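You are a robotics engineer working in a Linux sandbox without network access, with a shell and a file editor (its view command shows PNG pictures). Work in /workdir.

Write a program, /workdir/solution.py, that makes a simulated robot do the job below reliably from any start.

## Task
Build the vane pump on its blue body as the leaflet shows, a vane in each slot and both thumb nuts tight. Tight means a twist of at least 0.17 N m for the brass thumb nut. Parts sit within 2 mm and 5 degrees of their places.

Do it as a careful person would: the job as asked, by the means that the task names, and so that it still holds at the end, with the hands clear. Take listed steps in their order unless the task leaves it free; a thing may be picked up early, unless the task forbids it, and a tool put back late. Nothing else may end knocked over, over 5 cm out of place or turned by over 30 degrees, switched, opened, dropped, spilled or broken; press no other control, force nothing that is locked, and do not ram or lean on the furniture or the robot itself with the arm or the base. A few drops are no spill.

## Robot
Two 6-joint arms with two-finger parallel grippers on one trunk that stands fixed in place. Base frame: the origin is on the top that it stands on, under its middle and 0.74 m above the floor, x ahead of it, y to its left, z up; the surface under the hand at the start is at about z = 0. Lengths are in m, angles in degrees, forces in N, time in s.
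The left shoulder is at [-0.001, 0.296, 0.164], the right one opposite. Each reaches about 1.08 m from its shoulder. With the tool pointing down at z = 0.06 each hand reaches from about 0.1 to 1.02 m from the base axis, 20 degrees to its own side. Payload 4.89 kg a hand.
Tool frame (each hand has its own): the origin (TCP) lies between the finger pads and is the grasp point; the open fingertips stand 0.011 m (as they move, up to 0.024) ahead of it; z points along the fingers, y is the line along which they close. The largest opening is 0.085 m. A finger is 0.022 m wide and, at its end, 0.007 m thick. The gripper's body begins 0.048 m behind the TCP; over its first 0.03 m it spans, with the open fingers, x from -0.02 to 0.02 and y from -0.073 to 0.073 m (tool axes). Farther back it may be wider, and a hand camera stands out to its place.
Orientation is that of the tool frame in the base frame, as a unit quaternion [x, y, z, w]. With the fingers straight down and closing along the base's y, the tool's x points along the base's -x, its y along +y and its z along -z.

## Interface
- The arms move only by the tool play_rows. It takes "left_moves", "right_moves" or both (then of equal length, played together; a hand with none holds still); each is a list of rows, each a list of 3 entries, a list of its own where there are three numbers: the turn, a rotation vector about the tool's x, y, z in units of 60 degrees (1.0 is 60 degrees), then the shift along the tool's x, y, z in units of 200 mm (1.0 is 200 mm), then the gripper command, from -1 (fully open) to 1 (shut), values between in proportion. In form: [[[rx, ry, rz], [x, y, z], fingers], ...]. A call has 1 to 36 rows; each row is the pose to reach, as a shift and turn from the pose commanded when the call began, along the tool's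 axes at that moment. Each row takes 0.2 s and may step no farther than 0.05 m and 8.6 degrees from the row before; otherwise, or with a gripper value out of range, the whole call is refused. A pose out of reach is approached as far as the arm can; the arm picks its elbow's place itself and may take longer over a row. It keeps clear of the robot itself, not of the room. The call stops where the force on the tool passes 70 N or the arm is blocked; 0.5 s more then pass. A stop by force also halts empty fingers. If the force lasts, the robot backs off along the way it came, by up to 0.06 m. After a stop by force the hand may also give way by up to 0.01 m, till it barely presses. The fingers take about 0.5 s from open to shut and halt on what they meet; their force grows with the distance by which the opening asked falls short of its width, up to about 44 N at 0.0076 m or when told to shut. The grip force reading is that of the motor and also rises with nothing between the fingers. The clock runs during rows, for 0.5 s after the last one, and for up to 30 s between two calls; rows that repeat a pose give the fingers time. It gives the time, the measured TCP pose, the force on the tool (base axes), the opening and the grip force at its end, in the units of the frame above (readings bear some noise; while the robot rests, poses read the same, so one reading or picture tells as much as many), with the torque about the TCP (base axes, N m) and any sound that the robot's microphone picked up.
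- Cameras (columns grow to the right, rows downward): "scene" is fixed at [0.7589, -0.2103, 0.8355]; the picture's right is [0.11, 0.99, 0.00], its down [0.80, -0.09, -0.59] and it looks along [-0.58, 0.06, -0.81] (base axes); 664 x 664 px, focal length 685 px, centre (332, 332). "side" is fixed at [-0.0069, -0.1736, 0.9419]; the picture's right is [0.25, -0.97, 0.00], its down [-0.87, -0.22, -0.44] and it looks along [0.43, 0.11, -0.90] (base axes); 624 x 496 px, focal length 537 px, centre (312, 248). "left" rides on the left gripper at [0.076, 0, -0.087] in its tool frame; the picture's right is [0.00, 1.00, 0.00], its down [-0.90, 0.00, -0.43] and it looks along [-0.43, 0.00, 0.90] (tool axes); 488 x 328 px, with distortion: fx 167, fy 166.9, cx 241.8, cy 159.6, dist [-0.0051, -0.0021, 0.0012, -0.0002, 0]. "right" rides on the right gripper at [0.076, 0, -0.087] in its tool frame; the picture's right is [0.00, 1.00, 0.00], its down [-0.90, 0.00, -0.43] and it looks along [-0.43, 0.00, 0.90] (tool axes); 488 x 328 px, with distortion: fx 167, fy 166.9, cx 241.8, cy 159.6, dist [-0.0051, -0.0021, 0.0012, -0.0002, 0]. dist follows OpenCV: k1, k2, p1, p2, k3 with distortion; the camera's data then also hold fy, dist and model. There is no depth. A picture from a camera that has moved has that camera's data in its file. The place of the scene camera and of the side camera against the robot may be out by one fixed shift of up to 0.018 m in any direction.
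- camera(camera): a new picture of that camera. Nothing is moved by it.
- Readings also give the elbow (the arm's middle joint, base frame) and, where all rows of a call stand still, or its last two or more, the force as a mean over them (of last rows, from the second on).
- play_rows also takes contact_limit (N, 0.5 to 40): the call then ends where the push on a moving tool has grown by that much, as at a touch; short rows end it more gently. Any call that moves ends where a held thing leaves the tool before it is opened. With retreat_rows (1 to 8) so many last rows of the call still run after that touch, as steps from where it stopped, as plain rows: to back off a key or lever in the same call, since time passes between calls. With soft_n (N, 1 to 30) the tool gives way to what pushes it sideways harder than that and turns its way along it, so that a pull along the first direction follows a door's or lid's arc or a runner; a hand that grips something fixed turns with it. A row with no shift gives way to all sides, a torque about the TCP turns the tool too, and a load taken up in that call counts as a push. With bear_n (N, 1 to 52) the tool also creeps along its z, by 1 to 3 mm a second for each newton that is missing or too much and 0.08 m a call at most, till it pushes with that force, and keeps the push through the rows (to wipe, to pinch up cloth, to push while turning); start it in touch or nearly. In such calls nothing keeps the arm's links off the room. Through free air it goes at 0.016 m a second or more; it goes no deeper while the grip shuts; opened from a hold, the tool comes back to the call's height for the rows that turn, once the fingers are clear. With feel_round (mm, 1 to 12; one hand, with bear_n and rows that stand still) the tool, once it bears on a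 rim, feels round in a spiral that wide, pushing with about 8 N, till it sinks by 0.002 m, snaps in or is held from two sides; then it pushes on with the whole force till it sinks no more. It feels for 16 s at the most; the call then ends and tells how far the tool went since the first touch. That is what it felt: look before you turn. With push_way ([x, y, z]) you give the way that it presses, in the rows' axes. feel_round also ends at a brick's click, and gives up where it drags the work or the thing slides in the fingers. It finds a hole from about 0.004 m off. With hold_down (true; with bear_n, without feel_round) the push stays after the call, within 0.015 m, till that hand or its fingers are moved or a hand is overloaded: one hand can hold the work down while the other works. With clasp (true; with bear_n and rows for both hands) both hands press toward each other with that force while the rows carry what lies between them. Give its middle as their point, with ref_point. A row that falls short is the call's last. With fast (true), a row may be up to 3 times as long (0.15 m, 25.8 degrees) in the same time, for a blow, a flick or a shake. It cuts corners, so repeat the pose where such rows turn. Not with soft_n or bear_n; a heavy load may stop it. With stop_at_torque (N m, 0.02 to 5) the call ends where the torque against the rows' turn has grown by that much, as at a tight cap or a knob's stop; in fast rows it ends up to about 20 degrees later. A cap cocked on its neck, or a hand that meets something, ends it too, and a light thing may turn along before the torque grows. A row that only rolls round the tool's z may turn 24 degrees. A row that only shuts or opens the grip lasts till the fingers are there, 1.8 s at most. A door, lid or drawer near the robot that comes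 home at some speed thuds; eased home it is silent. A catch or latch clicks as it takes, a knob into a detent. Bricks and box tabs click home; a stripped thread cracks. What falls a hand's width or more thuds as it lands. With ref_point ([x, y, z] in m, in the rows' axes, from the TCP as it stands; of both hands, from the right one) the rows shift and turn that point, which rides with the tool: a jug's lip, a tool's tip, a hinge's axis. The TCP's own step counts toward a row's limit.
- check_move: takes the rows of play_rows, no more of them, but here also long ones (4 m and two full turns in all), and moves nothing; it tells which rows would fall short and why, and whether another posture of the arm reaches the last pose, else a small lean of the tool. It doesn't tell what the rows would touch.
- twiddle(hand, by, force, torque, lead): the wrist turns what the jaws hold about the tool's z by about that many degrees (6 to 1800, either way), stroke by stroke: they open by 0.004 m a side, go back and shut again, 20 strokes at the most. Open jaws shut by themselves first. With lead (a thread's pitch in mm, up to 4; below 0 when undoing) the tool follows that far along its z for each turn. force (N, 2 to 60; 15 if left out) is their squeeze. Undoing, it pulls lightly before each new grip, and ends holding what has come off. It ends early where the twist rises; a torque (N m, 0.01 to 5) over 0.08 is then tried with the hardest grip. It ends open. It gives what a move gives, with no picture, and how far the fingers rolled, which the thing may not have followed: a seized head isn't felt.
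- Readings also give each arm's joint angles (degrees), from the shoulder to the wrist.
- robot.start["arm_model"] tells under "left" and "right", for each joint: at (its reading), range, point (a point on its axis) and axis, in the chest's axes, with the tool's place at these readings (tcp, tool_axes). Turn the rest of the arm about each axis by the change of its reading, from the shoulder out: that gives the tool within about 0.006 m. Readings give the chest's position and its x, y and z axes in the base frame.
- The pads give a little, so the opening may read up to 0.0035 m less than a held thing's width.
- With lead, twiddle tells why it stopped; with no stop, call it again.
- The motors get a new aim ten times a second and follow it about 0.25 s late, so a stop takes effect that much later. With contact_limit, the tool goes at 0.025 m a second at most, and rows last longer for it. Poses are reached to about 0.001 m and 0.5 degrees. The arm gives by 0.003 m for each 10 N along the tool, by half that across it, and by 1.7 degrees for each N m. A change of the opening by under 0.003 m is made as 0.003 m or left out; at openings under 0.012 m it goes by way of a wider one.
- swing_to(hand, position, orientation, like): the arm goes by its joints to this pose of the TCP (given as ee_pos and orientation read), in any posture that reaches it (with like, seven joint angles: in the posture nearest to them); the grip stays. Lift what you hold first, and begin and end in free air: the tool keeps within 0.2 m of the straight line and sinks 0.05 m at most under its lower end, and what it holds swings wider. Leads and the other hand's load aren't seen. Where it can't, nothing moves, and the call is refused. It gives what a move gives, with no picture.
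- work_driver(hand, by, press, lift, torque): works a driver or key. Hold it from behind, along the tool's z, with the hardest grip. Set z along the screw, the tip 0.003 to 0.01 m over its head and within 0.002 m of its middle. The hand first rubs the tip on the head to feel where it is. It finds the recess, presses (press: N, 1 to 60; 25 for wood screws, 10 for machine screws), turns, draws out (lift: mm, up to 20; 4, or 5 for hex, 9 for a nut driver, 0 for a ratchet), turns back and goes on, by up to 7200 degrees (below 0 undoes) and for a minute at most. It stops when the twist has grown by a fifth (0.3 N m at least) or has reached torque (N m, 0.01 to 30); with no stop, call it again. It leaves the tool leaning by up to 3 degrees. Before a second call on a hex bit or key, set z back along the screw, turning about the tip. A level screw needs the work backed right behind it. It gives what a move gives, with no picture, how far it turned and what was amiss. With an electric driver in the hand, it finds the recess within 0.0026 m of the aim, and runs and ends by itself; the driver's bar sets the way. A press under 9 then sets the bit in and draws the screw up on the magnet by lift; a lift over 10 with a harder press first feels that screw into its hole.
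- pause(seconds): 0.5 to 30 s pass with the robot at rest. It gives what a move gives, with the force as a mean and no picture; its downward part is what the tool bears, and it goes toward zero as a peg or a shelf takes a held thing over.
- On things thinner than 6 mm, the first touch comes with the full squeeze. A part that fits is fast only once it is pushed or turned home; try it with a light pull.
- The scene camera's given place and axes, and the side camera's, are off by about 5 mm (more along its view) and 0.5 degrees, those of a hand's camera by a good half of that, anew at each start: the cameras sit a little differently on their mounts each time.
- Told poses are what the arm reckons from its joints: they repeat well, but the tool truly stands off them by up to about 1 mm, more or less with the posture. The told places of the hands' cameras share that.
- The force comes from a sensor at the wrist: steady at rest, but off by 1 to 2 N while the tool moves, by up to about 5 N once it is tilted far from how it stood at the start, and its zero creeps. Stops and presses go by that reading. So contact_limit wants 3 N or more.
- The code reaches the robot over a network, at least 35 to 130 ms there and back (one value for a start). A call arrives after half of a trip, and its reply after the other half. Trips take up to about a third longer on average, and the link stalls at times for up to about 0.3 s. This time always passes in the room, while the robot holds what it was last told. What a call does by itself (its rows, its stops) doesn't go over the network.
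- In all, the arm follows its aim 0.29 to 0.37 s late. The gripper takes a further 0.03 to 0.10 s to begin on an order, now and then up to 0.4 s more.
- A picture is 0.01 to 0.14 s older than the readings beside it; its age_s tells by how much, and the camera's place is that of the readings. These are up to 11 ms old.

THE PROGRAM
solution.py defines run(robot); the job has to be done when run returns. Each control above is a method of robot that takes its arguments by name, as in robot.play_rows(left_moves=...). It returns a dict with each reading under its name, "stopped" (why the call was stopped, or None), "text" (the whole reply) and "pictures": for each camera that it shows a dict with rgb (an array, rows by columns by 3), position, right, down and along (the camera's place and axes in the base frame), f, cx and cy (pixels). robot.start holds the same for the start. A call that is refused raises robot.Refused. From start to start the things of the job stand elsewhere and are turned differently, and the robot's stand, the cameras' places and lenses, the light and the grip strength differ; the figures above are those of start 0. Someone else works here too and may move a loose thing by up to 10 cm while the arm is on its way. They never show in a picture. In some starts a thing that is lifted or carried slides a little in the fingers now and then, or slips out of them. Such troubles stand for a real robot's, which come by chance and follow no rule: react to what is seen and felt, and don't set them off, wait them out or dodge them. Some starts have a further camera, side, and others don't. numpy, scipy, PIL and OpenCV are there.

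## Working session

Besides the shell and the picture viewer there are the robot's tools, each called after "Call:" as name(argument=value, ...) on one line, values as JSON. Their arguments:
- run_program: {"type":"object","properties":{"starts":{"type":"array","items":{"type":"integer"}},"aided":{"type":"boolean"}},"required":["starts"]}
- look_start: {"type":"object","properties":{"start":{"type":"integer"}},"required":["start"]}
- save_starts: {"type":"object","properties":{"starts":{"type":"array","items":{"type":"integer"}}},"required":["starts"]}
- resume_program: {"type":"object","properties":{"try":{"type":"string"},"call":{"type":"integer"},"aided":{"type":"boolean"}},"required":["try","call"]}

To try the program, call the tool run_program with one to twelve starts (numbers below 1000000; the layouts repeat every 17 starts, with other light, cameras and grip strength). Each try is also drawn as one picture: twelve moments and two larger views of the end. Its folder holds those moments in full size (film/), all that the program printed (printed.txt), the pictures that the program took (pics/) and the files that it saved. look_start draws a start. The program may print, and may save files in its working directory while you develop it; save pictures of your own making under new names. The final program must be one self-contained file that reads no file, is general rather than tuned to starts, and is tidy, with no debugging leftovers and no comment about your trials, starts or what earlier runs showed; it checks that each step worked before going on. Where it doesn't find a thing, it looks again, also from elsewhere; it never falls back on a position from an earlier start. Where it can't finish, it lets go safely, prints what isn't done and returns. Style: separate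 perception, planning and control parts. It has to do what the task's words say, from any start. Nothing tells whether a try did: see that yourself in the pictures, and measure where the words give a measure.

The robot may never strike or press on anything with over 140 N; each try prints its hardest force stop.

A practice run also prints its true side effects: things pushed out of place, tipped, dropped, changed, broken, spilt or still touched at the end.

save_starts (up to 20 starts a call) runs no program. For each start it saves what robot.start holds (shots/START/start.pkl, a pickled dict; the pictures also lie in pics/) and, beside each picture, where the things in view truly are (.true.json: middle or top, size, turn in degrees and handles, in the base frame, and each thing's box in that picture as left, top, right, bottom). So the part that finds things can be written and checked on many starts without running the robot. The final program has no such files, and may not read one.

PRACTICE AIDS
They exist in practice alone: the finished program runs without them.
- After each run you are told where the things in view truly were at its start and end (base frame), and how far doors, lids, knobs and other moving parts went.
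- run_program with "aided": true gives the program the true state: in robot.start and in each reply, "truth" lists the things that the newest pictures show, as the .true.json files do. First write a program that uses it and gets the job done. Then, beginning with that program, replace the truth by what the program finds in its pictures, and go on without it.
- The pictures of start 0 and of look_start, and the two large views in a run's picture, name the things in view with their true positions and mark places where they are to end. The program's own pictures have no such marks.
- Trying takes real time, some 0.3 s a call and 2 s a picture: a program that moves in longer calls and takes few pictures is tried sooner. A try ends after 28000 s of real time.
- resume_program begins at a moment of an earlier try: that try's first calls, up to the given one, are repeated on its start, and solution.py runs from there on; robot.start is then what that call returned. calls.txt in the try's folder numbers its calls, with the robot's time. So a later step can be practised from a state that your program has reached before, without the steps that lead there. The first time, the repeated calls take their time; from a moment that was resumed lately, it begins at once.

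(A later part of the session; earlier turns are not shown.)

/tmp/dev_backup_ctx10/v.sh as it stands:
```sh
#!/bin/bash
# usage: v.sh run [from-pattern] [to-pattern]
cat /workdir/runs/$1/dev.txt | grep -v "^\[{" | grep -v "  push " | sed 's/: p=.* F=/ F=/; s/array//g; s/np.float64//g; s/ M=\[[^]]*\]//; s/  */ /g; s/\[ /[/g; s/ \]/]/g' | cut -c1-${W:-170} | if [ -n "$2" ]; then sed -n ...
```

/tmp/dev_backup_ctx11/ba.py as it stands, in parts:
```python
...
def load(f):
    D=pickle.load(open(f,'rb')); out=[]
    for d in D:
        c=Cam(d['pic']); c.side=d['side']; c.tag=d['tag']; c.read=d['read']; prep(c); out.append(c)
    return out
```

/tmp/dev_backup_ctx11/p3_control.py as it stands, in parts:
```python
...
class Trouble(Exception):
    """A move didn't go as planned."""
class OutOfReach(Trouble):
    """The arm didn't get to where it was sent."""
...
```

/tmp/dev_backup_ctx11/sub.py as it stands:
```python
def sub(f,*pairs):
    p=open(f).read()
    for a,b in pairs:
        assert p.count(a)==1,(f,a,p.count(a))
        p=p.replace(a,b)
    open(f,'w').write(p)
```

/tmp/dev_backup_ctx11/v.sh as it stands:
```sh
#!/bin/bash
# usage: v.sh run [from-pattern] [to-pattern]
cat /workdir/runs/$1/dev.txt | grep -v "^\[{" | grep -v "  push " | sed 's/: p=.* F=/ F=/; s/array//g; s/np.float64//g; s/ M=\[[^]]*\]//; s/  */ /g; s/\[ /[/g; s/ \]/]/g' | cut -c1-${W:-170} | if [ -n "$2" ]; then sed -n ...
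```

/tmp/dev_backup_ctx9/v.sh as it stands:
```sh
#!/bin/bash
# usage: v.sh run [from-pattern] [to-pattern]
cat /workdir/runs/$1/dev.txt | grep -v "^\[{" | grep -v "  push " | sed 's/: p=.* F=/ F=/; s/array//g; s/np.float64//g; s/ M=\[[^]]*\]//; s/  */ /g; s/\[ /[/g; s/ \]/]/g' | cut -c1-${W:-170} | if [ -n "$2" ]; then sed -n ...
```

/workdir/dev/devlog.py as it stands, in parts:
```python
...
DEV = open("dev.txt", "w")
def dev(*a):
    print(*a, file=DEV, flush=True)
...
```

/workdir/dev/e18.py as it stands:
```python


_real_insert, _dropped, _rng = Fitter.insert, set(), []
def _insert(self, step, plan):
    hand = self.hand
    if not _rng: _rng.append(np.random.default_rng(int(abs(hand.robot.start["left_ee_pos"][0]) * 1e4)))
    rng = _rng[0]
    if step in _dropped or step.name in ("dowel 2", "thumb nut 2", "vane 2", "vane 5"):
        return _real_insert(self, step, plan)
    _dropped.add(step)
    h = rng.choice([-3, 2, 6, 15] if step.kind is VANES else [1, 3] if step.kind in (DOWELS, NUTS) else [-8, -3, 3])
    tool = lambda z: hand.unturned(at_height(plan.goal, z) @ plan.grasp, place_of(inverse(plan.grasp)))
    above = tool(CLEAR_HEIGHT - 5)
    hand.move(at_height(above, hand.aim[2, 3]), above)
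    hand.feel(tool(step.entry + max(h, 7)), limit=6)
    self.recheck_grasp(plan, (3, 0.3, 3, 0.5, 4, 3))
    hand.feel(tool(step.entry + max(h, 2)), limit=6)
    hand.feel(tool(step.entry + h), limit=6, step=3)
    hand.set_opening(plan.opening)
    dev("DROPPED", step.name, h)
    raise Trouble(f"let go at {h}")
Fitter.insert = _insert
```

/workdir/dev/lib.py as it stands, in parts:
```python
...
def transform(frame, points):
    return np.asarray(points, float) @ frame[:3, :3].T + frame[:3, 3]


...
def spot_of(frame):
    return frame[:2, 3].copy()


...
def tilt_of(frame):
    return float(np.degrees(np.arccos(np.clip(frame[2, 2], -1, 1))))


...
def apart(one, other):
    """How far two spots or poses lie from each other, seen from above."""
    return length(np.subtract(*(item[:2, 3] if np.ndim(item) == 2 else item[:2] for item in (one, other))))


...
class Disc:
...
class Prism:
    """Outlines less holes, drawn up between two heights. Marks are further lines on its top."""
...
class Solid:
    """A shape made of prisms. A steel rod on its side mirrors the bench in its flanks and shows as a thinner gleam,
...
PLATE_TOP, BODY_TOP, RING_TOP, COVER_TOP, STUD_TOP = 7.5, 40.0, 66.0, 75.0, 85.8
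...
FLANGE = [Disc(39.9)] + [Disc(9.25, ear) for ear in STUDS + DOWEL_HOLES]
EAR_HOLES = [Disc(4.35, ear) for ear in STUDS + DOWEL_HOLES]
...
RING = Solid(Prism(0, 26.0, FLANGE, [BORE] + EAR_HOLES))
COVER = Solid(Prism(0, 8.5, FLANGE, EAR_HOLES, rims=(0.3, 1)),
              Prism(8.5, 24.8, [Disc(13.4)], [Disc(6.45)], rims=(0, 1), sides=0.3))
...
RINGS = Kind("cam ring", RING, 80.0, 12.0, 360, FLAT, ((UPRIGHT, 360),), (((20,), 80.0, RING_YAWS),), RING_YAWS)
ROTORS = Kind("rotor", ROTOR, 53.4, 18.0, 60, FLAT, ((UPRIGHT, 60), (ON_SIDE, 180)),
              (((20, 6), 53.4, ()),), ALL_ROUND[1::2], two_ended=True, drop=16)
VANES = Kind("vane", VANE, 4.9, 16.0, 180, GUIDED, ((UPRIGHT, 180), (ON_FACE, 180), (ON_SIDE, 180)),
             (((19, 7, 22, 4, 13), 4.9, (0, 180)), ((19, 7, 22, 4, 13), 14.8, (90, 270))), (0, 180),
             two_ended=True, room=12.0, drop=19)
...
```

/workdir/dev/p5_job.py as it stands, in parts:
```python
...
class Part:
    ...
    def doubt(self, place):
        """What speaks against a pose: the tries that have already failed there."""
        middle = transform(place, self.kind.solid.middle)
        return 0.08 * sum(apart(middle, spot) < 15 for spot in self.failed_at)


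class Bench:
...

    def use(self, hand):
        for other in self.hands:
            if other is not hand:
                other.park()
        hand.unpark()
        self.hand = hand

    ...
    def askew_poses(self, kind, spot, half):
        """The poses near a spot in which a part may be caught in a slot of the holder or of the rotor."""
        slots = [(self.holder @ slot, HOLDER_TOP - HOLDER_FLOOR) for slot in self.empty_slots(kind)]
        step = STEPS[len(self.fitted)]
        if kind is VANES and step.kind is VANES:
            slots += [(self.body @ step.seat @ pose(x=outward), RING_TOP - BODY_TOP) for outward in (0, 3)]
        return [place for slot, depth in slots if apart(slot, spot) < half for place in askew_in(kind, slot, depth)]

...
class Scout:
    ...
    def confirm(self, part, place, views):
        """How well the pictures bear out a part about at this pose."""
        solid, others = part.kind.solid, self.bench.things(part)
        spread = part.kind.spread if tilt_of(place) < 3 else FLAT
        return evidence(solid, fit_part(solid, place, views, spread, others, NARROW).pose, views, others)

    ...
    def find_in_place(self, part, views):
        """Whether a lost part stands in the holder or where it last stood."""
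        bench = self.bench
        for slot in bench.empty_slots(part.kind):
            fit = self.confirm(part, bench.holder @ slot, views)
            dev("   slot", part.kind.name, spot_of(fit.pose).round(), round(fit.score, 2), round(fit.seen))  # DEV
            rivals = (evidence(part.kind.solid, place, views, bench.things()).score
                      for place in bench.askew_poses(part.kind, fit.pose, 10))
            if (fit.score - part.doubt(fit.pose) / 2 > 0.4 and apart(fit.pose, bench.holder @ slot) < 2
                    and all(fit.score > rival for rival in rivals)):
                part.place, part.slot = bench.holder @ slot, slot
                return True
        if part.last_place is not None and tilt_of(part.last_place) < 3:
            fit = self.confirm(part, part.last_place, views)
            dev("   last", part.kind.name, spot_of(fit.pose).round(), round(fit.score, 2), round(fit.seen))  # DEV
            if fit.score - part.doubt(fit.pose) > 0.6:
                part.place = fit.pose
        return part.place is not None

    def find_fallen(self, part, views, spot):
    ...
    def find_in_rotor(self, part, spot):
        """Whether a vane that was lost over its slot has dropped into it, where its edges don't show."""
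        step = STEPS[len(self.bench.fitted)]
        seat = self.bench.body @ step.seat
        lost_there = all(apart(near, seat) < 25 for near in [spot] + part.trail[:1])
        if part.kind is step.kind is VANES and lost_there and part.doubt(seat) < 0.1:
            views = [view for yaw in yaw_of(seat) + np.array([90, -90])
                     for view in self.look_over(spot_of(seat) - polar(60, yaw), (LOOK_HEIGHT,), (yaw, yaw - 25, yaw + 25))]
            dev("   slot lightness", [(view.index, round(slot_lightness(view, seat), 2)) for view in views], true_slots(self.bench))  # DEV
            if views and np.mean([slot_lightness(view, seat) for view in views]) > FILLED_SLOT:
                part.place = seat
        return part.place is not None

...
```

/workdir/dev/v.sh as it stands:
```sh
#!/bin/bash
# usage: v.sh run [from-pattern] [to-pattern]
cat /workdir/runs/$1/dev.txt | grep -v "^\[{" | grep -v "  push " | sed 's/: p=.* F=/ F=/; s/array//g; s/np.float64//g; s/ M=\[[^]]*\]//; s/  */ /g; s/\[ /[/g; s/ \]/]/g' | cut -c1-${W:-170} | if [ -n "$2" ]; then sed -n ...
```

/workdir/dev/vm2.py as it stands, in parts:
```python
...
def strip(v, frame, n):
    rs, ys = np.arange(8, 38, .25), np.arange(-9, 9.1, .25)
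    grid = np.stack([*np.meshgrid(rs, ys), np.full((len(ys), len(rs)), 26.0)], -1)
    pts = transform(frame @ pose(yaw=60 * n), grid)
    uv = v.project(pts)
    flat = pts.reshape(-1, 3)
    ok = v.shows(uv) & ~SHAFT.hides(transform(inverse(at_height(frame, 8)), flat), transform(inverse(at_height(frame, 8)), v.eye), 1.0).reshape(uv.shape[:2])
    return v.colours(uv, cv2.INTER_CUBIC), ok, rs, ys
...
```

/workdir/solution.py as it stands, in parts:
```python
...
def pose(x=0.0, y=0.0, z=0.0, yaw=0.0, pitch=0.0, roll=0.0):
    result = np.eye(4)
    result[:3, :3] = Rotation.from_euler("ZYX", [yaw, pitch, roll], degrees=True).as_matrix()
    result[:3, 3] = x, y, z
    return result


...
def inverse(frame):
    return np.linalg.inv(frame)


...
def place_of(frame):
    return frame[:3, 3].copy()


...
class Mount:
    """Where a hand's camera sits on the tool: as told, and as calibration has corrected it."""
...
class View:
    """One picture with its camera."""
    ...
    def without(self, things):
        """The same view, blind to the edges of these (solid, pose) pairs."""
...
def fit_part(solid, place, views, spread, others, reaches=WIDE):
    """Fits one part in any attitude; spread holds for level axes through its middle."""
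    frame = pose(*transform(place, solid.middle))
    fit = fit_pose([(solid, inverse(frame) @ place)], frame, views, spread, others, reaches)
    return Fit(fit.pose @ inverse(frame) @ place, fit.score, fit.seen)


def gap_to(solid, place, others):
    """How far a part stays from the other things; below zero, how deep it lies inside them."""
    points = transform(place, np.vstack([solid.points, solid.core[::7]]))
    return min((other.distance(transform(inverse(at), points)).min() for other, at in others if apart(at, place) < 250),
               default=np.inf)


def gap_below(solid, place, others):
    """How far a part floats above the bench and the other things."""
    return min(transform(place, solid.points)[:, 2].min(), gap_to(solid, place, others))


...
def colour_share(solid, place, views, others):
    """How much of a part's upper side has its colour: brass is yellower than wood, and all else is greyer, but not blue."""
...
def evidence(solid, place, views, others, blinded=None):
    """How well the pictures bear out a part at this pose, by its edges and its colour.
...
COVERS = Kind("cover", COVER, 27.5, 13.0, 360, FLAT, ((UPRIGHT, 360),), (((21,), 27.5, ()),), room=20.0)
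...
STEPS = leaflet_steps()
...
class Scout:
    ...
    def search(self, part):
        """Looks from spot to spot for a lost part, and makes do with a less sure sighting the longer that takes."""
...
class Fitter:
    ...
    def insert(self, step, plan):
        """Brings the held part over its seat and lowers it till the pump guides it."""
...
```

```bash
cd /workdir/dev; cat vf2.py | head -40; cat tools.py | head -60; cat build.py; grep -n "calibrated\|found\|kit" /workdir/runs/062_start2/dev.txt | head -12
```

```text
import pickle, numpy as np
o = [x for x in pickle.load(open('/tmp/vf.pkl', 'rb')) if x['z'] > 105 and abs(x['eye'][1]) > 55]
rs, ys = np.arange(8, 38, .25), np.arange(-9, 9.1, .25)
def tones(x):
    l = x['im'].sum(2)
    return (np.median(l[abs(ys) < 1.3][:, (rs > 19.5) & (rs < 25)]), np.median(l[abs(ys) < 4][:, (rs > 36.4)]),
            np.median(l[(abs(ys) > 5.5) & (abs(ys) < 8)][:, (rs > 19.5) & (rs < 24)]), x['wood'])
for name, f in (('ring', lambda t: t[0] / t[1]), ('rotor', lambda t: t[0] / t[2]), ('wood', lambda t: t[0] / t[3])):
    for filled in (0, 1):
        F = np.array([f(tones(x)) for x in o if x['filled'] == filled])
        print(name, filled, len(F), np.percentile(F, [0, 2, 10, 25, 50, 75, 90, 98, 100]).round(2))
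import sys,pickle,time,json,glob
sys.path.insert(0,'/workdir/dev')
import numpy as np, cv2
from dm import montage
def overlay(view,groups,scale=4,half=70,centre=None,mask=False,S=None):
    uvs=[view.project(S.transform(f,S.visible_edges(p,f,view)[:,:3])) for p,f in groups]
    if half is None:
        M=np.array([[scale,0,.5*scale-.5],[0,scale,.5*scale-.5]],float); size=(int(view.rgb.shape[1]*scale),int(view.rgb.shape[0]*scale))
    else:
        m=np.array(centre) if centre is not None else (np.median(uvs[0],0).astype(int) if len(uvs[0]) else np.array([244,164])); x0,y0=m-half
        M=np.array([[scale,0,(-x0+.5)*scale-.5],[0,scale,(-y0+.5)*scale-.5]],float); size=(int(2*half*scale),int(2*half*scale))
    rgb=view.rgb.copy()
    if mask: rgb[~view.free(),1]=np.minimum(255,rgb[~view.free(),1].astype(int)+60)
    im=cv2.warpAffine(rgb,M,size,flags=cv2.INTER_CUBIC)
    for k,uv in enumerate(uvs):
        for u in uv@M[:,:2].T+M[:,2]: cv2.circle(im,(int(round(u[0]*16)),int(round(u[1]*16))),13,[(255,0,0),(0,255,0),(0,255,255),(255,0,255)][k%4],-1,cv2.LINE_AA,4)
    return im
import sys, re
mode = sys.argv[1] if len(sys.argv) > 1 else 'dev'
parts = ['p1_shapes.py', 'p2_vision.py', 'p3_control.py', 'p4_planning.py', 'p5_job.py']
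text = ''.join(open('/workdir/dev/' + p).read() for p in parts)
clean = ''.join(l for l in text.splitlines(True) if not l.rstrip().endswith('# DEV'))
open('/workdir/dev/lib.py', 'w').write(clean)
if mode == 'final':
    text = clean
else:
    text += open('/workdir/dev/devlog.py').read() + ''.join(open('/workdir/dev/' + p).read() for p in sys.argv[2:])
compile(text, 'solution.py', 'exec')
open('/workdir/solution.py', 'w').write(text)
print(mode, len(text.splitlines()), 'lines')
1:calibrated left 6 [290.95 155.01   0.  ] [-89.91   0.     0.  ] 0.79 [ 1.1636  0.298   1.4963 -0.0035  0.0029 -0.003 ]
2:kit [('[216.98  11.35   0.  ] [-94.04   0.     0.  ]', 0.72), ('[163.16  15.13   0.  ] [86.01  0.    0.  ]', 0.43)]
3:found rotor [(array([244., 382.]), 0.9), (array([ 253., -315.]), 0.39), (array([ 348., -315.]), 0.39)]
4:found cover [(array([395., 312.]), 0.81), (array([ 47., 153.]), 0.35), (array([459., 319.]), 0.29)]
5:found cam ring [(array([ 60., 159.]), 0.85), (array([ 252., -310.]), 0.29), (array([ 90., 150.]), 0.28)]
6:found thumb nut [(array([435., -53.]), 0.89), (array([384., 195.]), 0.88), (array([ 255., -242.]), 0.58)]
7:found thumb nut [(array([384., 195.]), 0.88), (array([ 255., -242.]), 0.58), (array([ 351., -239.]), 0.46)]
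8:calibrated right 6 [289.41 154.97   0.  ] [-90.22   0.     0.  ] 0.75 [ 1.4759  0.4171  2.3969  0.007  -0.0007  0.0052]
```

```bash
cd /workdir/dev; cat p3_control.py
```

```text
# ====================================================================================== CONTROL

DOWN = pose(pitch=180)
FULL_OPENING = 85.0
WRIST_OFFSET, WRIST_LENGTH, WRIST_LINK, WRIST_RADIUS, LOWEST_WRIST = 133.3, 242.0, 99.7, 55.0, 156.0
LEAFLET_FOOT, LEAFLET_SLOPE, MAST_RADIUS = 445.0, 0.5, 65.0
PARKED_HEADING, SWING_RADIUS, SWING_HEIGHT = 160.0, 470.0, 420.0
ROWS_PER_MOVE = 21
PUSH_STEP, SAG_PER_NEWTON, GIVE_PER_NEWTON = 1.5, 0.06, 0.15


class Trouble(Exception):
    """A move didn't go as planned."""


class OutOfReach(Trouble):
    """The arm didn't get to where it was sent."""


def tool_pose(x, y, z, yaw):
    """The fingers straight down, with the camera looking along yaw."""
    return pose(x, y, z, yaw) @ DOWN


def tool_yaw(tool):
    return float(np.degrees(np.arctan2(-tool[0, 1], tool[1, 1])))


def lean_of(tool):
    return 180 - tilt_of(tool)


def keeps_off_leaflet(points):
    """Whether these points stay before the nearest place that the leaflet's sloping stand may have."""
    return (points[:, 0] - LEAFLET_SLOPE * points[:, 2]).max() < LEAFLET_FOOT


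class Hand:
    """One arm with its gripper and camera. Its poses are in the frame in which its camera's places are told.

    tool is where the hand stands and aim is where it was sent; the two differ a little at every stop.
    """

    def __init__(self, robot, side):
        self.robot, self.side = robot, side
        self.base = np.array(robot.start["arm_model"][side]["point"][0][:2]) * 1000
        self.outward = 1 if side == "left" else -1
        self.mount = Mount()
        self.asked_opening = FULL_OPENING
        self.offsets = []
        self.parked = False
        self.note(robot.start)
        self.aim = self.look().tool

    def note(self, reply):
        self.reply, self.view = reply, None
        self.told = np.eye(4)
        self.told[:3, :3] = Rotation.from_quat(reply[self.side + "_orientation"]).as_matrix()
        self.told[:3, 3] = np.array(reply[self.side + "_ee_pos"]) * 1000
        self.opening = reply[self.side + "_opening"] * 1000
        self.force = np.array(reply[self.side + "_wrist_force"])
        self.moment = np.array(reply[self.side + "_moment"])
        return reply["stopped"] if "stopped" in reply else None

    @property
    def tool(self):
        return self.view.tool if self.view else shifted(self.told, *np.mean(self.offsets, 0))

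    def look(self):
        self.view = View(self.robot.camera(camera=self.side)["pictures"][self.side], self.mount, self.opening)
        self.offsets = self.offsets[-7:] + [place_of(self.view.tool) - place_of(self.told)]
        return self.view

    def follow(self, sent):
        """Keeps the aim where the hand was sent, unless the hand has ended somewhere else."""
        miss, turn = place_of(self.tool) - place_of(sent), turn_of(self.tool @ inverse(sent))
        across, down = (0.25 if length(part) < 1.3 else 1.0 for part in (miss[:2], miss[2]))
        self.aim = shifted(sent, *(miss * [across, across, down]))
        if length(turn) > 0.9:
            self.aim[:3, :3] = self.tool[:3, :3]

    def unturned(self, tool, point):
        """The pose that puts a point of the hand where tool would, sparing the wrist a turn that is too small to make."""
        if length(turn_of(tool @ inverse(self.tool))) > 1.0:
            return tool
        return shifted(self.aim, *(transform(tool, point) - self.tool[:3, :3] @ point - place_of(self.aim)))

    def wrist(self, tool):
        """Where the wrist is at this pose, seen from the arm's base."""
        return transform(tool, [0, 0, -WRIST_LENGTH])[:2] - self.base

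    def heading(self, tool):
        """Where the arm points at this pose."""
        away = self.wrist(tool)
        aside = np.arcsin(min(1.0, WRIST_OFFSET / max(length(away), 1.0)))
        return float(np.degrees(np.arctan2(away[1], away[0]) + self.outward * aside))

    def twist(self, tool):
        """About how far the last joint is from its middle at this pose."""
        return wrapped(tool_yaw(tool) - self.heading(tool))

    def upright(self, x, y, z):
        """The fingers straight down at this place, with the last joint in its middle."""
        return tool_pose(x, y, z, self.heading(tool_pose(x, y, z, 0)))

    def is_at_ease(self, spot):
        """Whether the hand has room to move all round this spot."""
        return 270 < length(spot - self.base) < 790 and self.heading(tool_pose(*spot, 0, 0)) * self.outward > -56

    def between(self, start, end, step, turn_step):
        """Poses from start to end: round the arm's base where it's in the way, turning as the last joint allows."""
        swing = self.twist(end) - self.twist(start) + self.heading(end) - self.heading(start)
        rest = turn_of(inverse(start) @ pose(yaw=-swing) @ end)
        first, last = (complex(*(frame[:2, 3] - self.base)) for frame in (start, end))
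        shares = np.linspace(0, 1, 41)
        track = first + shares * (last - first)
        if abs(track).min() < min(abs(first), abs(last), 320) - 5:
            track = (np.interp(shares, (0, 1), np.abs([first, last]))
                     * np.exp(1j * np.interp(shares, (0, 1), np.angle([first, last]))))
        rise = end[2, 3] - start[2, 3]
        span = np.hypot(abs(np.diff(track)).max() * 40, rise)
        count = int(max(1, np.ceil(span / step), np.ceil((abs(swing) + length(rest)) / turn_step)))
        poses = []
        for share in np.arange(1, count + 1) / count:
            frame = twisted(pose(yaw=share * swing) @ start, np.r_[0, 0, 0, np.radians(rest * share)])
            spot = np.interp(share, shares, track)
            frame[:3, 3] = self.base[0] + spot.real, self.base[1] + spot.imag, start[2, 3] + share * rise
            poses.append(frame)
        return poses

    def way(self, stations, step, turn_step):
        starts = [self.aim] + list(stations)
        return [frame for start, end in zip(starts, stations) for frame in self.between(start, end, step, turn_step)]

    def rows(self, poses):
        back, turn, rows = inverse(self.aim), np.zeros(3), []
        fingers = float(np.clip(1 - 2 * self.asked_opening / FULL_OPENING, -1, 1))
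        for frame in poses:
            short = turn_of(back @ frame)
            ways_round = [short + laps * 360 * short / max(length(short), 1e-9) for laps in (0, -1, 1)]
            turn = ways_round[int(np.argmin([length(other - turn) for other in ways_round]))]
            rows.append([(turn / 60).round(7).tolist(), (place_of(back @ frame) / 200).round(7).tolist(), fingers])
        return {self.side + "_moves": rows}

    def keeps_off_room(self, tool):
        """Whether a leaning hand and its wrist stay off the bench, the leaflet's stand and the mast on the trunk."""
        if lean_of(tool) < 18:
            return True
        wrist = transform(tool, [0, 0, -WRIST_LENGTH])
        outward = tool[:2, 2] @ polar(1.0, self.heading(tool))
        sinking = WRIST_LINK * max(outward, 0.0) / np.hypot(outward, tool[2, 2])
        points = np.vstack([transform(tool, gripper_shape(40)[0]), wrist + [WRIST_RADIUS, 0, 0]])
        return (wrist[2] - sinking > LOWEST_WRIST and transform(tool, CAMERA_HOUSING)[:, 2].min() > 15
                and length(wrist[:2]) > MAST_RADIUS + WRIST_RADIUS and keeps_off_leaflet(points)
                and np.linalg.norm(points[:, :2], axis=1).min() > MAST_RADIUS)

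    def may_reach(self, tool):
        """A quick look at whether a pose lies within the arm's ring and the last joint's range, and before the mast."""
        wrist = self.wrist(tool)
        behind_mast = max(tool[0, 3], self.base[0] + wrist[0] - WRIST_RADIUS) < MAST_RADIUS and abs(tool[1, 3]) < 220
        return 225 < length(wrist) < 915 and abs(self.twist(tool)) < 168 and not behind_mast and self.keeps_off_room(tool)

    def reaches(self, *stations):
        """Whether the arm can go through these poses without meeting the robot or a joint's end."""
        if not (all(map(self.may_reach, stations)) and all(map(self.keeps_off_room, self.way(stations, 60, 20)))):
            return False
        try:
            reply = self.robot.check_move(**self.rows(self.way(stations, 150, 60)))
        except self.robot.Refused:
            return False
        return "fall short" not in reply["text"]

    def play(self, poses, **options):
        """Plays one call; returns why it stopped early, or None."""
        try:
            stopped = self.note(self.robot.play_rows(**self.rows(poses), **options))
        except self.robot.Refused as refusal:
            raise Trouble(f"a move of the {self.side} arm was refused: {refusal}") from refusal
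        self.follow(poses[-1])
        if stopped and "left the tool" in stopped:
            raise Trouble("the part slipped from the fingers")
        return stopped

    def settle(self):
        self.play([self.aim] * 5)

    def move(self, *stations, step=40.0):
        """Goes through free air by way of these poses."""
        poses = self.way(stations, step, 7.5)
        poses.append(poses[-1])
        for first in range(0, len(poses), ROWS_PER_MOVE):
            if first and length(place_of(self.aim) - place_of(poses[first])) > 48:
                raise OutOfReach(f"the {self.side} arm fell behind on its way")
            stopped = self.play(poses[first:first + ROWS_PER_MOVE])
            if stopped:
                raise Trouble(f"the {self.side} arm was {stopped}")
        if length(place_of(self.tool) - place_of(stations[-1])) > 15:
            raise OutOfReach(f"the {self.side} arm fell short of its aim")

    def travel(self, target, height):
        """Goes up to the height, across, and down to the target."""
        self.move(at_height(self.aim, max(height, self.aim[2, 3])), at_height(target, max(height, target[2, 3])), target)

    def rise(self, by, step=15.0):
        if by > 0.5:
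            self.move(shifted(self.aim, z=by), step=step)

    def rise_to(self, height, step=30.0):
        self.rise(height - self.aim[2, 3], step)

    def feel(self, *stations, limit=5.0, step=4.0):
        """Goes slowly by way of these poses; returns whether a touch ended the way."""
        poses = self.way(stations, step, 4.0)
        poses.append(poses[-1])
        return any(self.play(poses[first:first + 36], contact_limit=limit) for first in range(0, len(poses), 36))

    def push(self, target, force):
        """Goes straight down to the target, or till the push reaches this force, and then eases off.

        A loaded arm creeps outward, so each step steers against that. Returns how far the hand stayed above the target.
        """
        origin, rest, trim = self.aim, self.force, np.zeros(2)
        outward = polar(SAG_PER_NEWTON, self.heading(origin))
        for count in range(1, 40):
            load, miss = self.force - rest, place_of(self.tool) - place_of(target)
            if miss[2] < PUSH_STEP / 3 or load[2] >= force:
                break
            trim -= 0.5 * (miss[:2] - GIVE_PER_NEWTON * load[:2])
            sent = shifted(origin, *(trim - outward * max(load[2], 0)), -PUSH_STEP * count)
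            if self.play([sent] * 2):
                break
            self.aim = sent
            say(self, f"      push {count} miss {(place_of(self.tool) - place_of(target)).round(2)}")  # DEV
        left = self.tool[2, 3] - target[2, 3]
        self.play([shifted(origin, *(trim / 2), self.tool[2, 3] - origin[2, 3])] * 3)
        return left

    def bear(self, force, seconds=2.0, **options):
        """Lets the arm push down by itself with this force, then eases off without lifting."""
        downward = (-self.aim[2, :3]).round(5).tolist()
        self.play([self.aim] * round(seconds / 0.2), bear_n=force, push_way=downward, **options)
        say(self, f"    bearing {force}")  # DEV
        self.play([self.aim] * 6, bear_n=1, push_way=downward)

    def set_opening(self, width):
        if min(width, FULL_OPENING) != self.asked_opening:
            self.asked_opening = min(width, FULL_OPENING)
            self.play([self.aim])

    def screw(self, angle, pitch, torque):
        """Turns what stands between the fingers clockwise; returns why that ended early, or None."""
        try:
            stopped = self.note(self.robot.twiddle(hand=self.side, by=angle, lead=pitch, torque=torque))
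        except self.robot.Refused as refusal:
            raise Trouble(f"a turn of the {self.side} wrist was refused: {refusal}") from refusal
        self.asked_opening = self.opening
        self.follow(self.aim)
        return stopped

    def swung(self, heading):
        """The pose high up with the arm pointing this far to its own side."""
        yaw = heading * self.outward
        spot = self.base + polar(SWING_RADIUS, yaw) + polar(WRIST_OFFSET, yaw - 90 * self.outward)
        return tool_pose(*spot, SWING_HEIGHT, yaw)

    def park(self):
        """Swings the arm back, so that its shoulder leaves room for the other hand."""
        if not self.parked:
            heading = max(0.0, self.heading(self.aim) * self.outward)
            self.move(at_height(self.aim, max(self.aim[2, 3], 190)), self.swung(heading), self.swung(PARKED_HEADING))
            self.parked = True

    def unpark(self):
        if self.parked:
            self.parked = False
            self.move(self.swung(0))
```

```bash
cd /workdir/dev; W=220 ./v.sh 062_start5 "DROPPED cover" | grep -n -B6 -A6 "refused" | head -40; grep -n -i "refus" /workdir/runs/062_start5/calls.txt | head
```

```text
36- holder [254.52 -138.48 0.] [-81.89 0. 0.] 0.77
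37- last cover [337. 303.] 0.02 118
38- fits cover [208, 209, 210] [([282, -4, 78], 0, (0.12), 707), ([308, 2, 78], 0, (0.11), 611), ([308, 2, 78], 0, (0.11), 629)] T [([293, 55, 79], 0)]
39- stock [150. 206.] [211, 212, 213]
40- last cover [337. 298.] 0.01 564
41- fits cover [211, 212, 213] [([30, 223, 12], 0, (0.1), 822), ([31, 214, 12], 0, (0.07), 869), ([31, 215, 12], 0, (0.07), 871), ([3, 320, 12], 0, (0.06), 717)] T [([293, 55, 79], 0)]
42: 2071.9 r TROUBLE a move of the right arm was refused: row 1 steps farther than a row can; nothing moved F=[-0.1 0.7 -0.5] w=85.1 g=0.1 ['right hand out of reach, approached as far as the arm can: row 13 (row 13: the arm
43-== cover recover
44- stock [291. 55.] [215, 216, 217]
45- check thumb nut [385. 20.] 0.89 171
46- last cover [338. 299.] 0.01 500
47- fits cover [215, 216, 217] [([132, 68, 12], 0, (0.09), 489)] T [([293, 55, 79], 0)]
48- stock [291. 55.] [218, 219, 220]
```

```bash
cd /workdir/dev; grep -n "refused" /workdir/runs/062_start5/dev.txt | cut -c1-900; awk '$2+0>0' /workdir/runs/062_start5/calls.txt | head -3; grep -n " 20[5-7][0-9]\.[0-9]" /workdir/runs/062_start5/calls.txt | cut -c1-260 | head -20
```

```text
478: 2071.9 r TROUBLE a move of the right arm was refused: row 1 steps farther than a row can; nothing moved: p=[178.17 348.32 177.62] yaw=79.86 F=[-0.1  0.7 -0.5] M=[-0.12  0.    0.  ] w=85.1 g=0.1 ['right hand out of reach, approached as far as the arm can: row 13 (row 13: the arm would meet the other arm; short by 0.004 m and 10.0 degrees)']
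1 0.1 s camera
2 0.2 s camera
3 5.3 s play_rows
1084:1084 2053.1 s play_rows
1085:1085 2056.8 s play_rows
1086:1086 2056.9 s check_move
1087:1087 2057.1 s check_move
1088:1088 2057.2 s check_move
1089:1089 2057.3 s check_move
1090:1090 2057.5 s check_move
1091:1091 2057.6 s check_move
1092:1092 2057.7 s check_move
1093:1093 2057.9 s check_move
1094:1094 2058.0 s check_move
1095:1095 2058.2 s check_move
1096:1096 2058.3 s check_move
1097:1097 2058.4 s check_move
1098:1098 2058.5 s check_move
1099:1099 2059.6 s play_rows
1100:1100 2064.7 s play_rows
1101:1101 2066.2 s play_rows
1102:1102 2066.3 s camera
1103:1103 2066.5 s check_move
```

```bash
cd /workdir/dev; cat > /tmp/cv1.py <<'EOF'
import sys, pickle, re, cv2, numpy as np
sys.path.insert(0, '/workdir/dev')
import importlib, lib as S
def view_of(LOG, i):
    e = LOG[i]; pic = dict(e['pic']); pic['rgb'] = cv2.imdecode(pic['rgb'], 1)
    m = S.Mount(); m.error = e['mount'].copy(); m.calibrated = e['calibrated']
    return S.View(pic, m, e['opening']), e['side']
for run in ('062_start2', '062_start5', '062_start8', '062_start11'):
    LOG = pickle.load(open(f'/workdir/runs/{run}/log.pkl', 'rb'))
    text = open(f'/workdir/runs/{run}/dev.txt').read()
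    bodies = {m[1]: S.pose(*map(float, m[2].split()), float(m[3].split()[0])) for m in re.finditer(r'calibrated (\w+) \d+ \[(.*?)\] \[(.*?)\]', text)}
    after = text[text.index('DROPPED cover'):]
    idx = eval(re.search(r'stock \[.*?\] (\[.*?\])', after)[1])
    views = [view_of(LOG, i)[0] for i in idx]; side = LOG[idx[0]]['side']
    body = bodies[side]
    step = next(s for s in S.STEPS if s.kind is S.COVERS)
    others = [(S.BODY, body)] + [(s.kind.solid, body @ s.seat) for s in S.STEPS[:S.STEPS.index(step)]]
    place = S.fit_part(S.COVER, body @ step.seat, views, S.COVERS.spread, others, S.NARROW).pose
    blinded = [v.without(others) for v in views]
    print(run, idx, 'gap', round(S.gap_below(S.COVER, place, others), 2), 'colour', round(S.colour_share(S.COVER, place, views, others), 2),
          'plain', round(S.evidence(S.COVER, place, views, others).score, 2), 'blinded', round(S.evidence(S.COVER, place, views, others, blinded).score, 2),
          S.place_of(S.inverse(body @ step.seat) @ place).round(2))
    for (solid, at) in others:
        print('   ', round(S.gap_to(S.COVER, place, [(solid, at)]), 1), end='')
    print()
EOF
python build.py dev e18.py; cp final_v3.py ../solution.py; python /tmp/cv1.py
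```

```text
dev 2374 lines
062_start2 [179, 180, 181] gap -3.22 colour 1.0 plain 0.8 blinded 0.5 [0.19 0.12 0.  ]
    0.7    0.4    0.1    -3.2    0.0    1.2    1.2    1.2    1.2    1.2    1.2    1.2
062_start5 [181, 182, 183] gap -3.12 colour 1.0 plain 0.71 blinded 0.47 [0.33 0.04 0.  ]
    0.7    0.1    0.2    -3.1    0.0    1.2    1.2    1.2    1.2    1.2    1.2    1.2
062_start8 [186, 187, 188] gap -3.28 colour 1.0 plain 0.79 blinded 0.51 [0.04 0.18 0.  ]
    0.9    0.3    0.3    -3.3    0.0    1.2    1.2    1.2    1.2    1.2    1.2    1.2
062_start11 [161, 162, 163] gap -2.79 colour 1.0 plain 0.77 blinded 0.44 [-0.07 -0.31  0.  ]
    0.7    0.2    0.2    -2.8    0.0    1.2    1.2    1.2    1.2    1.2    1.2    1.2
```

```bash
cd /workdir/dev; python - <<'EOF'
from sub import sub
sub('p1_shapes.py', ("COVER = Solid(Prism(0, 8.5, FLANGE, EAR_HOLES, rims=(0.3, 1)),", "COVER = Solid(Prism(0, 8.5, FLANGE, EAR_HOLES + [Disc(6.9)], rims=(0.3, 1)),"))
EOF
python build.py dev e18.py; cp final_v3.py ../solution.py; python /tmp/cv1.py | grep -v "^   "; grep -n "OutOfReach" p*.py; sed -n 1,95p p4_planning.py
cat > /tmp/cv2.py <<'EOF'
import sys, pickle, re, cv2, glob, os, numpy as np
sys.path.insert(0, '/workdir/dev')
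import lib as S
def view_of(LOG, i):
    e = LOG[i]; pic = dict(e['pic']); pic['rgb'] = cv2.imdecode(pic['rgb'], 1)
    m = S.Mount(); m.error = e['mount'].copy(); m.calibrated = e['calibrated']
    return S.View(pic, m, e['opening']), e['side']
NAMES = {"cam ring": "black cam ring", "rotor": "slotted rotor", "cover": "pump cover"}
out = {}
for d in sorted(glob.glob('/workdir/runs/0[3-6]*_start*')):
    if not (os.path.exists(d + '/log.pkl') and os.path.exists(d + '/dev.txt')): continue
    text = open(d + '/dev.txt').read()
    bodies = {m[1]: S.pose(*map(float, m[2].split()), float(m[3].split()[0])) for m in re.finditer(r'calibrated (\w+) \d+ \[(.*?)\] \[(.*?)\]', text)}
    if not bodies: continue
    LOG, name, n = None, None, {}
    for l in text.split('\n'):
        if l.startswith('=='): name = l[3:].replace('recover', '').strip()
        m = re.match(r'  stock \[(.*?)\] (\[.*?\])', l)
        if not m or not name: continue
        idx = eval(m[2])
        cur = next((k for k, s in enumerate(S.STEPS) if s.name == name), None)
        if len(idx) < 2 or cur is None or cur > 11: continue
        k = 3 if cur <= 3 else 4 if cur == 4 else 11
        if cur < 2: continue
        if n.get(k, 0) >= 4: continue
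        spot = np.array(list(map(float, m[1].split())))
        if S.apart(spot, next(iter(bodies.values()))) > 160: continue
        LOG = LOG or pickle.load(open(d + '/log.pkl', 'rb'))
        if LOG[idx[0]]['side'] not in bodies or not LOG[idx[0]]['truth']: continue
        n[k] = n.get(k, 0) + 1
        views = [view_of(LOG, i)[0] for i in idx]; body = bodies[LOG[idx[0]]['side']]
        step = S.STEPS[k]; seat = body @ step.seat; solid = step.kind.solid
        others = [(S.BODY, body)] + [(s.kind.solid, body @ s.seat) for s in S.STEPS[:cur]]
        place = S.fit_part(solid, seat, views, step.kind.spread, others, S.NARROW).pose
        ev = S.evidence(solid, place, views, others)
        T = [t for i in idx for t in LOG[i]['truth'] or [] if t['name'] == NAMES[step.kind.name]]
        mid = S.transform(seat, solid.middle)
        dist = min([np.linalg.norm(np.array(t['centre']) * 1000 - mid) for t in T], default=999)
        out.setdefault((step.name, 'home' if dist < 4.5 else 'near' if dist < 40 else 'absent'), []).append(round(ev.score, 2))
for k, v in sorted(out.items()): print(k, len(v), sorted(v)[::-1][:14], '...', sorted(v)[:4])
EOF
time python /tmp/cv2.py
```

```text
dev 2374 lines
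062_start2 [179, 180, 181] gap 0.0 colour 1.0 plain 0.8 blinded 0.5 [0.19 0.12 0.  ]
062_start5 [181, 182, 183] gap 0.0 colour 1.0 plain 0.71 blinded 0.47 [0.33 0.04 0.  ]
062_start8 [186, 187, 188] gap 0.0 colour 1.0 plain 0.79 blinded 0.51 [0.04 0.18 0.  ]
062_start11 [161, 162, 163] gap 0.0 colour 1.0 plain 0.77 blinded 0.44 [-0.07 -0.31  0.  ]
p3_control.py:18:class OutOfReach(Trouble):
p3_control.py:195:                raise OutOfReach(f"the {self.side} arm fell behind on its way")
p3_control.py:200:            raise OutOfReach(f"the {self.side} arm fell short of its aim")
p5_job.py:164:        except OutOfReach:


# ====================================================================================== PLANNING

CLEAR_HEIGHT = 116.0
LOOK_HEIGHT, TRAVEL_HEIGHT, SURVEY_HEIGHT = 140.0, 150.0, 200.0
CLOSE_HEIGHTS = (45.0, 70.0, 100.0, LOOK_HEIGHT)
FRONT_LIMIT, HOLE_PLAY, DRAG_LENGTH = 400.0, 1.6, 24.0
ALL_ROUND = tuple(range(0, 360, 30))
UPRIGHT, ON_SIDE, ON_FACE, UPSIDE_DOWN = ORIGIN, pose(pitch=90), pose(roll=90), pose(pitch=180)


@dataclass(frozen=True, eq=False)
class Kind:
    """How a sort of part is gripped and seated.

    The fingertips come down to grip_height, at one of the grip_yaws; room is what the open fingers add to the width,
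    and drop how far above its seat it may be let go. It looks the same after a turn by symmetry (0 if round).
    For a part that has fallen: the attitudes in which it comes to rest, each with such a turn, and the holds
    (heights, width and yaws, none if round) at which the pads can meet it.
    """
    name: str
    solid: Solid
    width: float
    grip_height: float
    symmetry: int
    spread: tuple
    attitudes: tuple
    holds: tuple
    grip_yaws: tuple = ALL_ROUND
    two_ended: bool = False
    room: float = 16.0
    drop: int = 0

    @property
    def thin(self):
        return self.width < 15

    def grasp(self, yaw, lean):
        """The tool's pose in the part's frame."""
        return pose(z=self.grip_height, yaw=yaw, pitch=lean) @ pose(z=fingertips(self.width)) @ DOWN

    def opening(self, width):
        return min(width + self.room, FULL_OPENING)

    def righted(self, place):
        """The same pose, told with the upper end up where the ends are alike."""
        return self.solid.flipped(place) if self.two_ended and tilt_of(place) > 90 else place


RING_YAWS = (155, 335, 72.5, 252.5, 145, 325, 165, 345)
DOWELS = Kind("dowel", DOWEL, 7.8, 34.0, 0, ROUND, ((UPRIGHT, 0), (ON_SIDE, 180)),
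              (((24, 32, 16, 40, 8), 7.8, ()),), two_ended=True)
SHAFTS = Kind("shaft", SHAFT, 12.0, 76.0, 60, GUIDED, ((UPRIGHT, 60), (UPSIDE_DOWN, 60), (ON_SIDE, 360)),
              (((45,), 16.5, ()), ((74, 86), 12.0, ()), ((16,), 13.8, ())))
RINGS = Kind("cam ring", RING, 80.0, 12.0, 360, FLAT, ((UPRIGHT, 360),), (((20,), 80.0, RING_YAWS),), RING_YAWS)
ROTORS = Kind("rotor", ROTOR, 53.4, 18.0, 60, FLAT, ((UPRIGHT, 60), (ON_SIDE, 180)),
              (((20, 6), 53.4, ()),), ALL_ROUND[1::2], two_ended=True, drop=16)
VANES = Kind("vane", VANE, 4.9, 16.0, 180, GUIDED, ((UPRIGHT, 180), (ON_FACE, 180), (ON_SIDE, 180)),
             (((19, 7, 22, 4, 13), 4.9, (0, 180)), ((19, 7, 22, 4, 13), 14.8, (90, 270))), (0, 180),
             two_ended=True, room=12.0, drop=19)
COVERS = Kind("cover", COVER, 27.5, 13.0, 360, FLAT, ((UPRIGHT, 360),), (((21,), 27.5, ()),), room=20.0)
NUTS = Kind("thumb nut", NUT, 21.4, 9.0, 0, ROUND, ((UPRIGHT, 0), (UPSIDE_DOWN, 0), (ON_SIDE, 360)),
            (((17, 12), 21.4, ()),))
HOLDER_SLOTS = {DOWELS: HOLDER_DOWELS, SHAFTS: [HOLDER_SHAFT], VANES: HOLDER_VANES}


@dataclass(frozen=True, eq=False)
class Step:
    """One part to fit, in the body's frame: its seat, the height at which its foot first meets the pump,
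    the height from which on it is guided, and the spot on its top that tells whether it is home."""
    name: str
    kind: Kind
    seat: np.ndarray
    entry: float
    guided: float
    spot: tuple


def askew_in(kind, slot, depth):
    """The poses in which a part may stay askew in a slot this deep: a rod leans, and a vane hangs by a corner."""
    if kind is VANES:
        corners = {angle: polar(8.2, -2 * angle) for angle in range(14, 83, 6)}
        return [slot @ pose(yaw=side) @ pose(x, 0, depth + z, pitch=angle) @ pose(x=-7.4)
                for side in (0, 180) for angle, (x, z) in corners.items()]
    poses, radius = [], kind.solid.points[kind.solid.points[:, 2] < depth, 0].max()
    for tilt in np.arange(11, 30, 240 / kind.solid.height):
        cosine, sine = polar(1.0, tilt)
        sunk = min((2 * radius * (1 - cosine) + HOLE_PLAY) / sine, depth / cosine)
        leaning = pose(radius + HOLE_PLAY / 2, 0, depth, pitch=tilt) @ pose(-radius, 0, -sunk)
        poses += [slot @ pose(yaw=bearing) @ leaning @ pose(yaw=-bearing)
                  for bearing in np.linspace(0, 360, round(1.5 * kind.solid.height * sine), endpoint=False)]
    return poses

Traceback (most recent call last):
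  File "/tmp/cv2.py", line 1, in <module>
    import sys, pickle, re, cv2, glob, os, numpy as np
  File "/tmp/cv2.py", line 3, in <module>
    import lib as S
  File "/workdir/dev/lib.py", line 361, in <module>
    class View:
  File "/workdir/dev/lib.py", line 433, in View
    def colours(self, uv, interpolation=cv2.INTER_LINEAR):
                                        ^^^^^^^^^^^^^^^^
AttributeError: module 'cv2' has no attribute 'INTER_LINEAR' (consider renaming '/tmp/cv2.py' if it has the same name as a library you intended to import)

real	0m0.318s
user	0m0.473s
sys	0m0.036s
```

```bash
mv /tmp/cv2.py /workdir/dev/seatchk.py; mv /tmp/cv1.py /workdir/dev/seatchk0.py; rm -rf /tmp/__pycache__; cd /workdir/dev; time python seatchk.py
```

```text
('cam ring', 'absent') 79 [0.16, 0.14, 0.14, 0.13, 0.12, 0.12, 0.12, 0.12, 0.12, 0.12, 0.11, 0.11, 0.11, 0.11] ... [0.05, 0.06, 0.06, 0.07]
('cam ring', 'home') 4 [0.67, 0.67, 0.66, 0.65] ... [0.65, 0.66, 0.67, 0.67]
('cover', 'absent') 90 [0.3, 0.3, 0.3, 0.29, 0.29, 0.29, 0.29, 0.29, 0.28, 0.28, 0.28, 0.28, 0.27, 0.27] ... [0.17, 0.19, 0.19, 0.19]
('rotor', 'absent') 5 [0.26, 0.21, 0.18, 0.18, 0.17] ... [0.17, 0.18, 0.18, 0.21]
('rotor', 'home') 5 [0.79, 0.77, 0.74, 0.64, 0.64] ... [0.64, 0.64, 0.74, 0.77]
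real	0m24.435s
user	0m16.444s
sys	0m1.738s
```

```bash
cd /workdir/dev; python - <<'EOF'
from sub import sub
sub('p5_job.py',
('''    def use(self, hand):
''', '''    @property
    def step(self):
        """The step that is due."""
        return STEPS[len(self.fitted)]

    def use(self, hand):
'''),
('''        step = STEPS[len(self.fitted)]
        if kind is VANES and step.kind is VANES:
            slots += [(self.body @ step.seat @ pose(x=outward), RING_TOP - BODY_TOP) for outward in (0, 3)]
''', '''        if kind is self.step.kind is VANES:
            slots += [(self.body @ self.step.seat @ pose(x=outward), RING_TOP - BODY_TOP) for outward in (0, 3)]
'''),
('''        """Whether a lost part stands in the holder or where it last stood."""''',
 '''        """Whether a lost part stands in the holder, where it last stood or, if it is a big one, in its seat."""'''),
('''        if part.last_place is not None and tilt_of(part.last_place) < 3:
            fit = self.confirm(part, part.last_place, views)
            dev("   last", part.kind.name, spot_of(fit.pose).round(), round(fit.score, 2), round(fit.seen))  # DEV
            if fit.score - part.doubt(fit.pose) > 0.6:
                part.place = fit.pose
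        return part.place is not None
''', '''        seats = [bench.body @ bench.step.seat] * (part.kind is bench.step.kind and part.kind in (RINGS, ROTORS, COVERS))
        for place in [part.last_place] + seats:
            if place is not None and tilt_of(place) < 3:
                fit = self.confirm(part, place, views)
                dev("   last", part.kind.name, spot_of(fit.pose).round(), round(fit.score, 2), round(fit.seen))  # DEV
                if fit.score - part.doubt(fit.pose) > 0.6:
                    part.place = fit.pose
                    return True
        return False
'''),
('''        step = STEPS[len(self.bench.fitted)]
        seat = self.bench.body @ step.seat
        lost_there = all(apart(near, seat) < 25 for near in [spot] + part.trail[:1])
        if part.kind is step.kind is VANES and''', '''        seat = self.bench.body @ self.bench.step.seat
        lost_there = all(apart(near, seat) < 25 for near in [spot] + part.trail[:1])
        if part.kind is self.bench.step.kind is VANES and'''))
sub('p3_control.py',
('''            raise Trouble(f"a move of the {self.side} arm was refused: {refusal}") from refusal''',
 '''            raise OutOfReach(f"a move of the {self.side} arm was refused: {refusal}") from refusal'''))
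EOF
python build.py dev e18.py; grep -n "DROPPED cover" -A3 ../runs/062_start2/dev.txt | cut -c1-150; grep -n " 184[3-9]\.[0-9] s" ../runs/062_start2/calls.txt; grep -n "DROPPED cover" -A1 ../runs/062_start8/dev.txt | cut -c1-100
```

```text
dev 2380 lines
414:DROPPED cover -3
415- 1845.6 l TROUBLE let go at -3: p=[291.3  155.18 137.51] yaw=60.00 F=[ 0.2  0.  -0.7] M=[-0.02  0.02  0.03] w=47.3 g=0.0 
416-== cover recover
417- 1847.3 l opened: p=[291.3  155.18 137.51] yaw=60.00 F=[ 0.2 -0.1 -0.8] M=[0.01 0.02 0.03] w=47.3 g=0.1 
939:939 1843.1 s play_rows
940:940 1844.5 s play_rows
941:941 1845.6 s play_rows
942:942 1847.3 s play_rows
943:943 1848.7 s play_rows
944:944 1848.8 s check_move
415:DROPPED cover -8
416- 1848.4 l TROUBLE let go at -8: p=[289.55 155.69 132.8 ] yaw=-120.00 F=[-1.  -0.6 -0.7] M=[ 0.07
```

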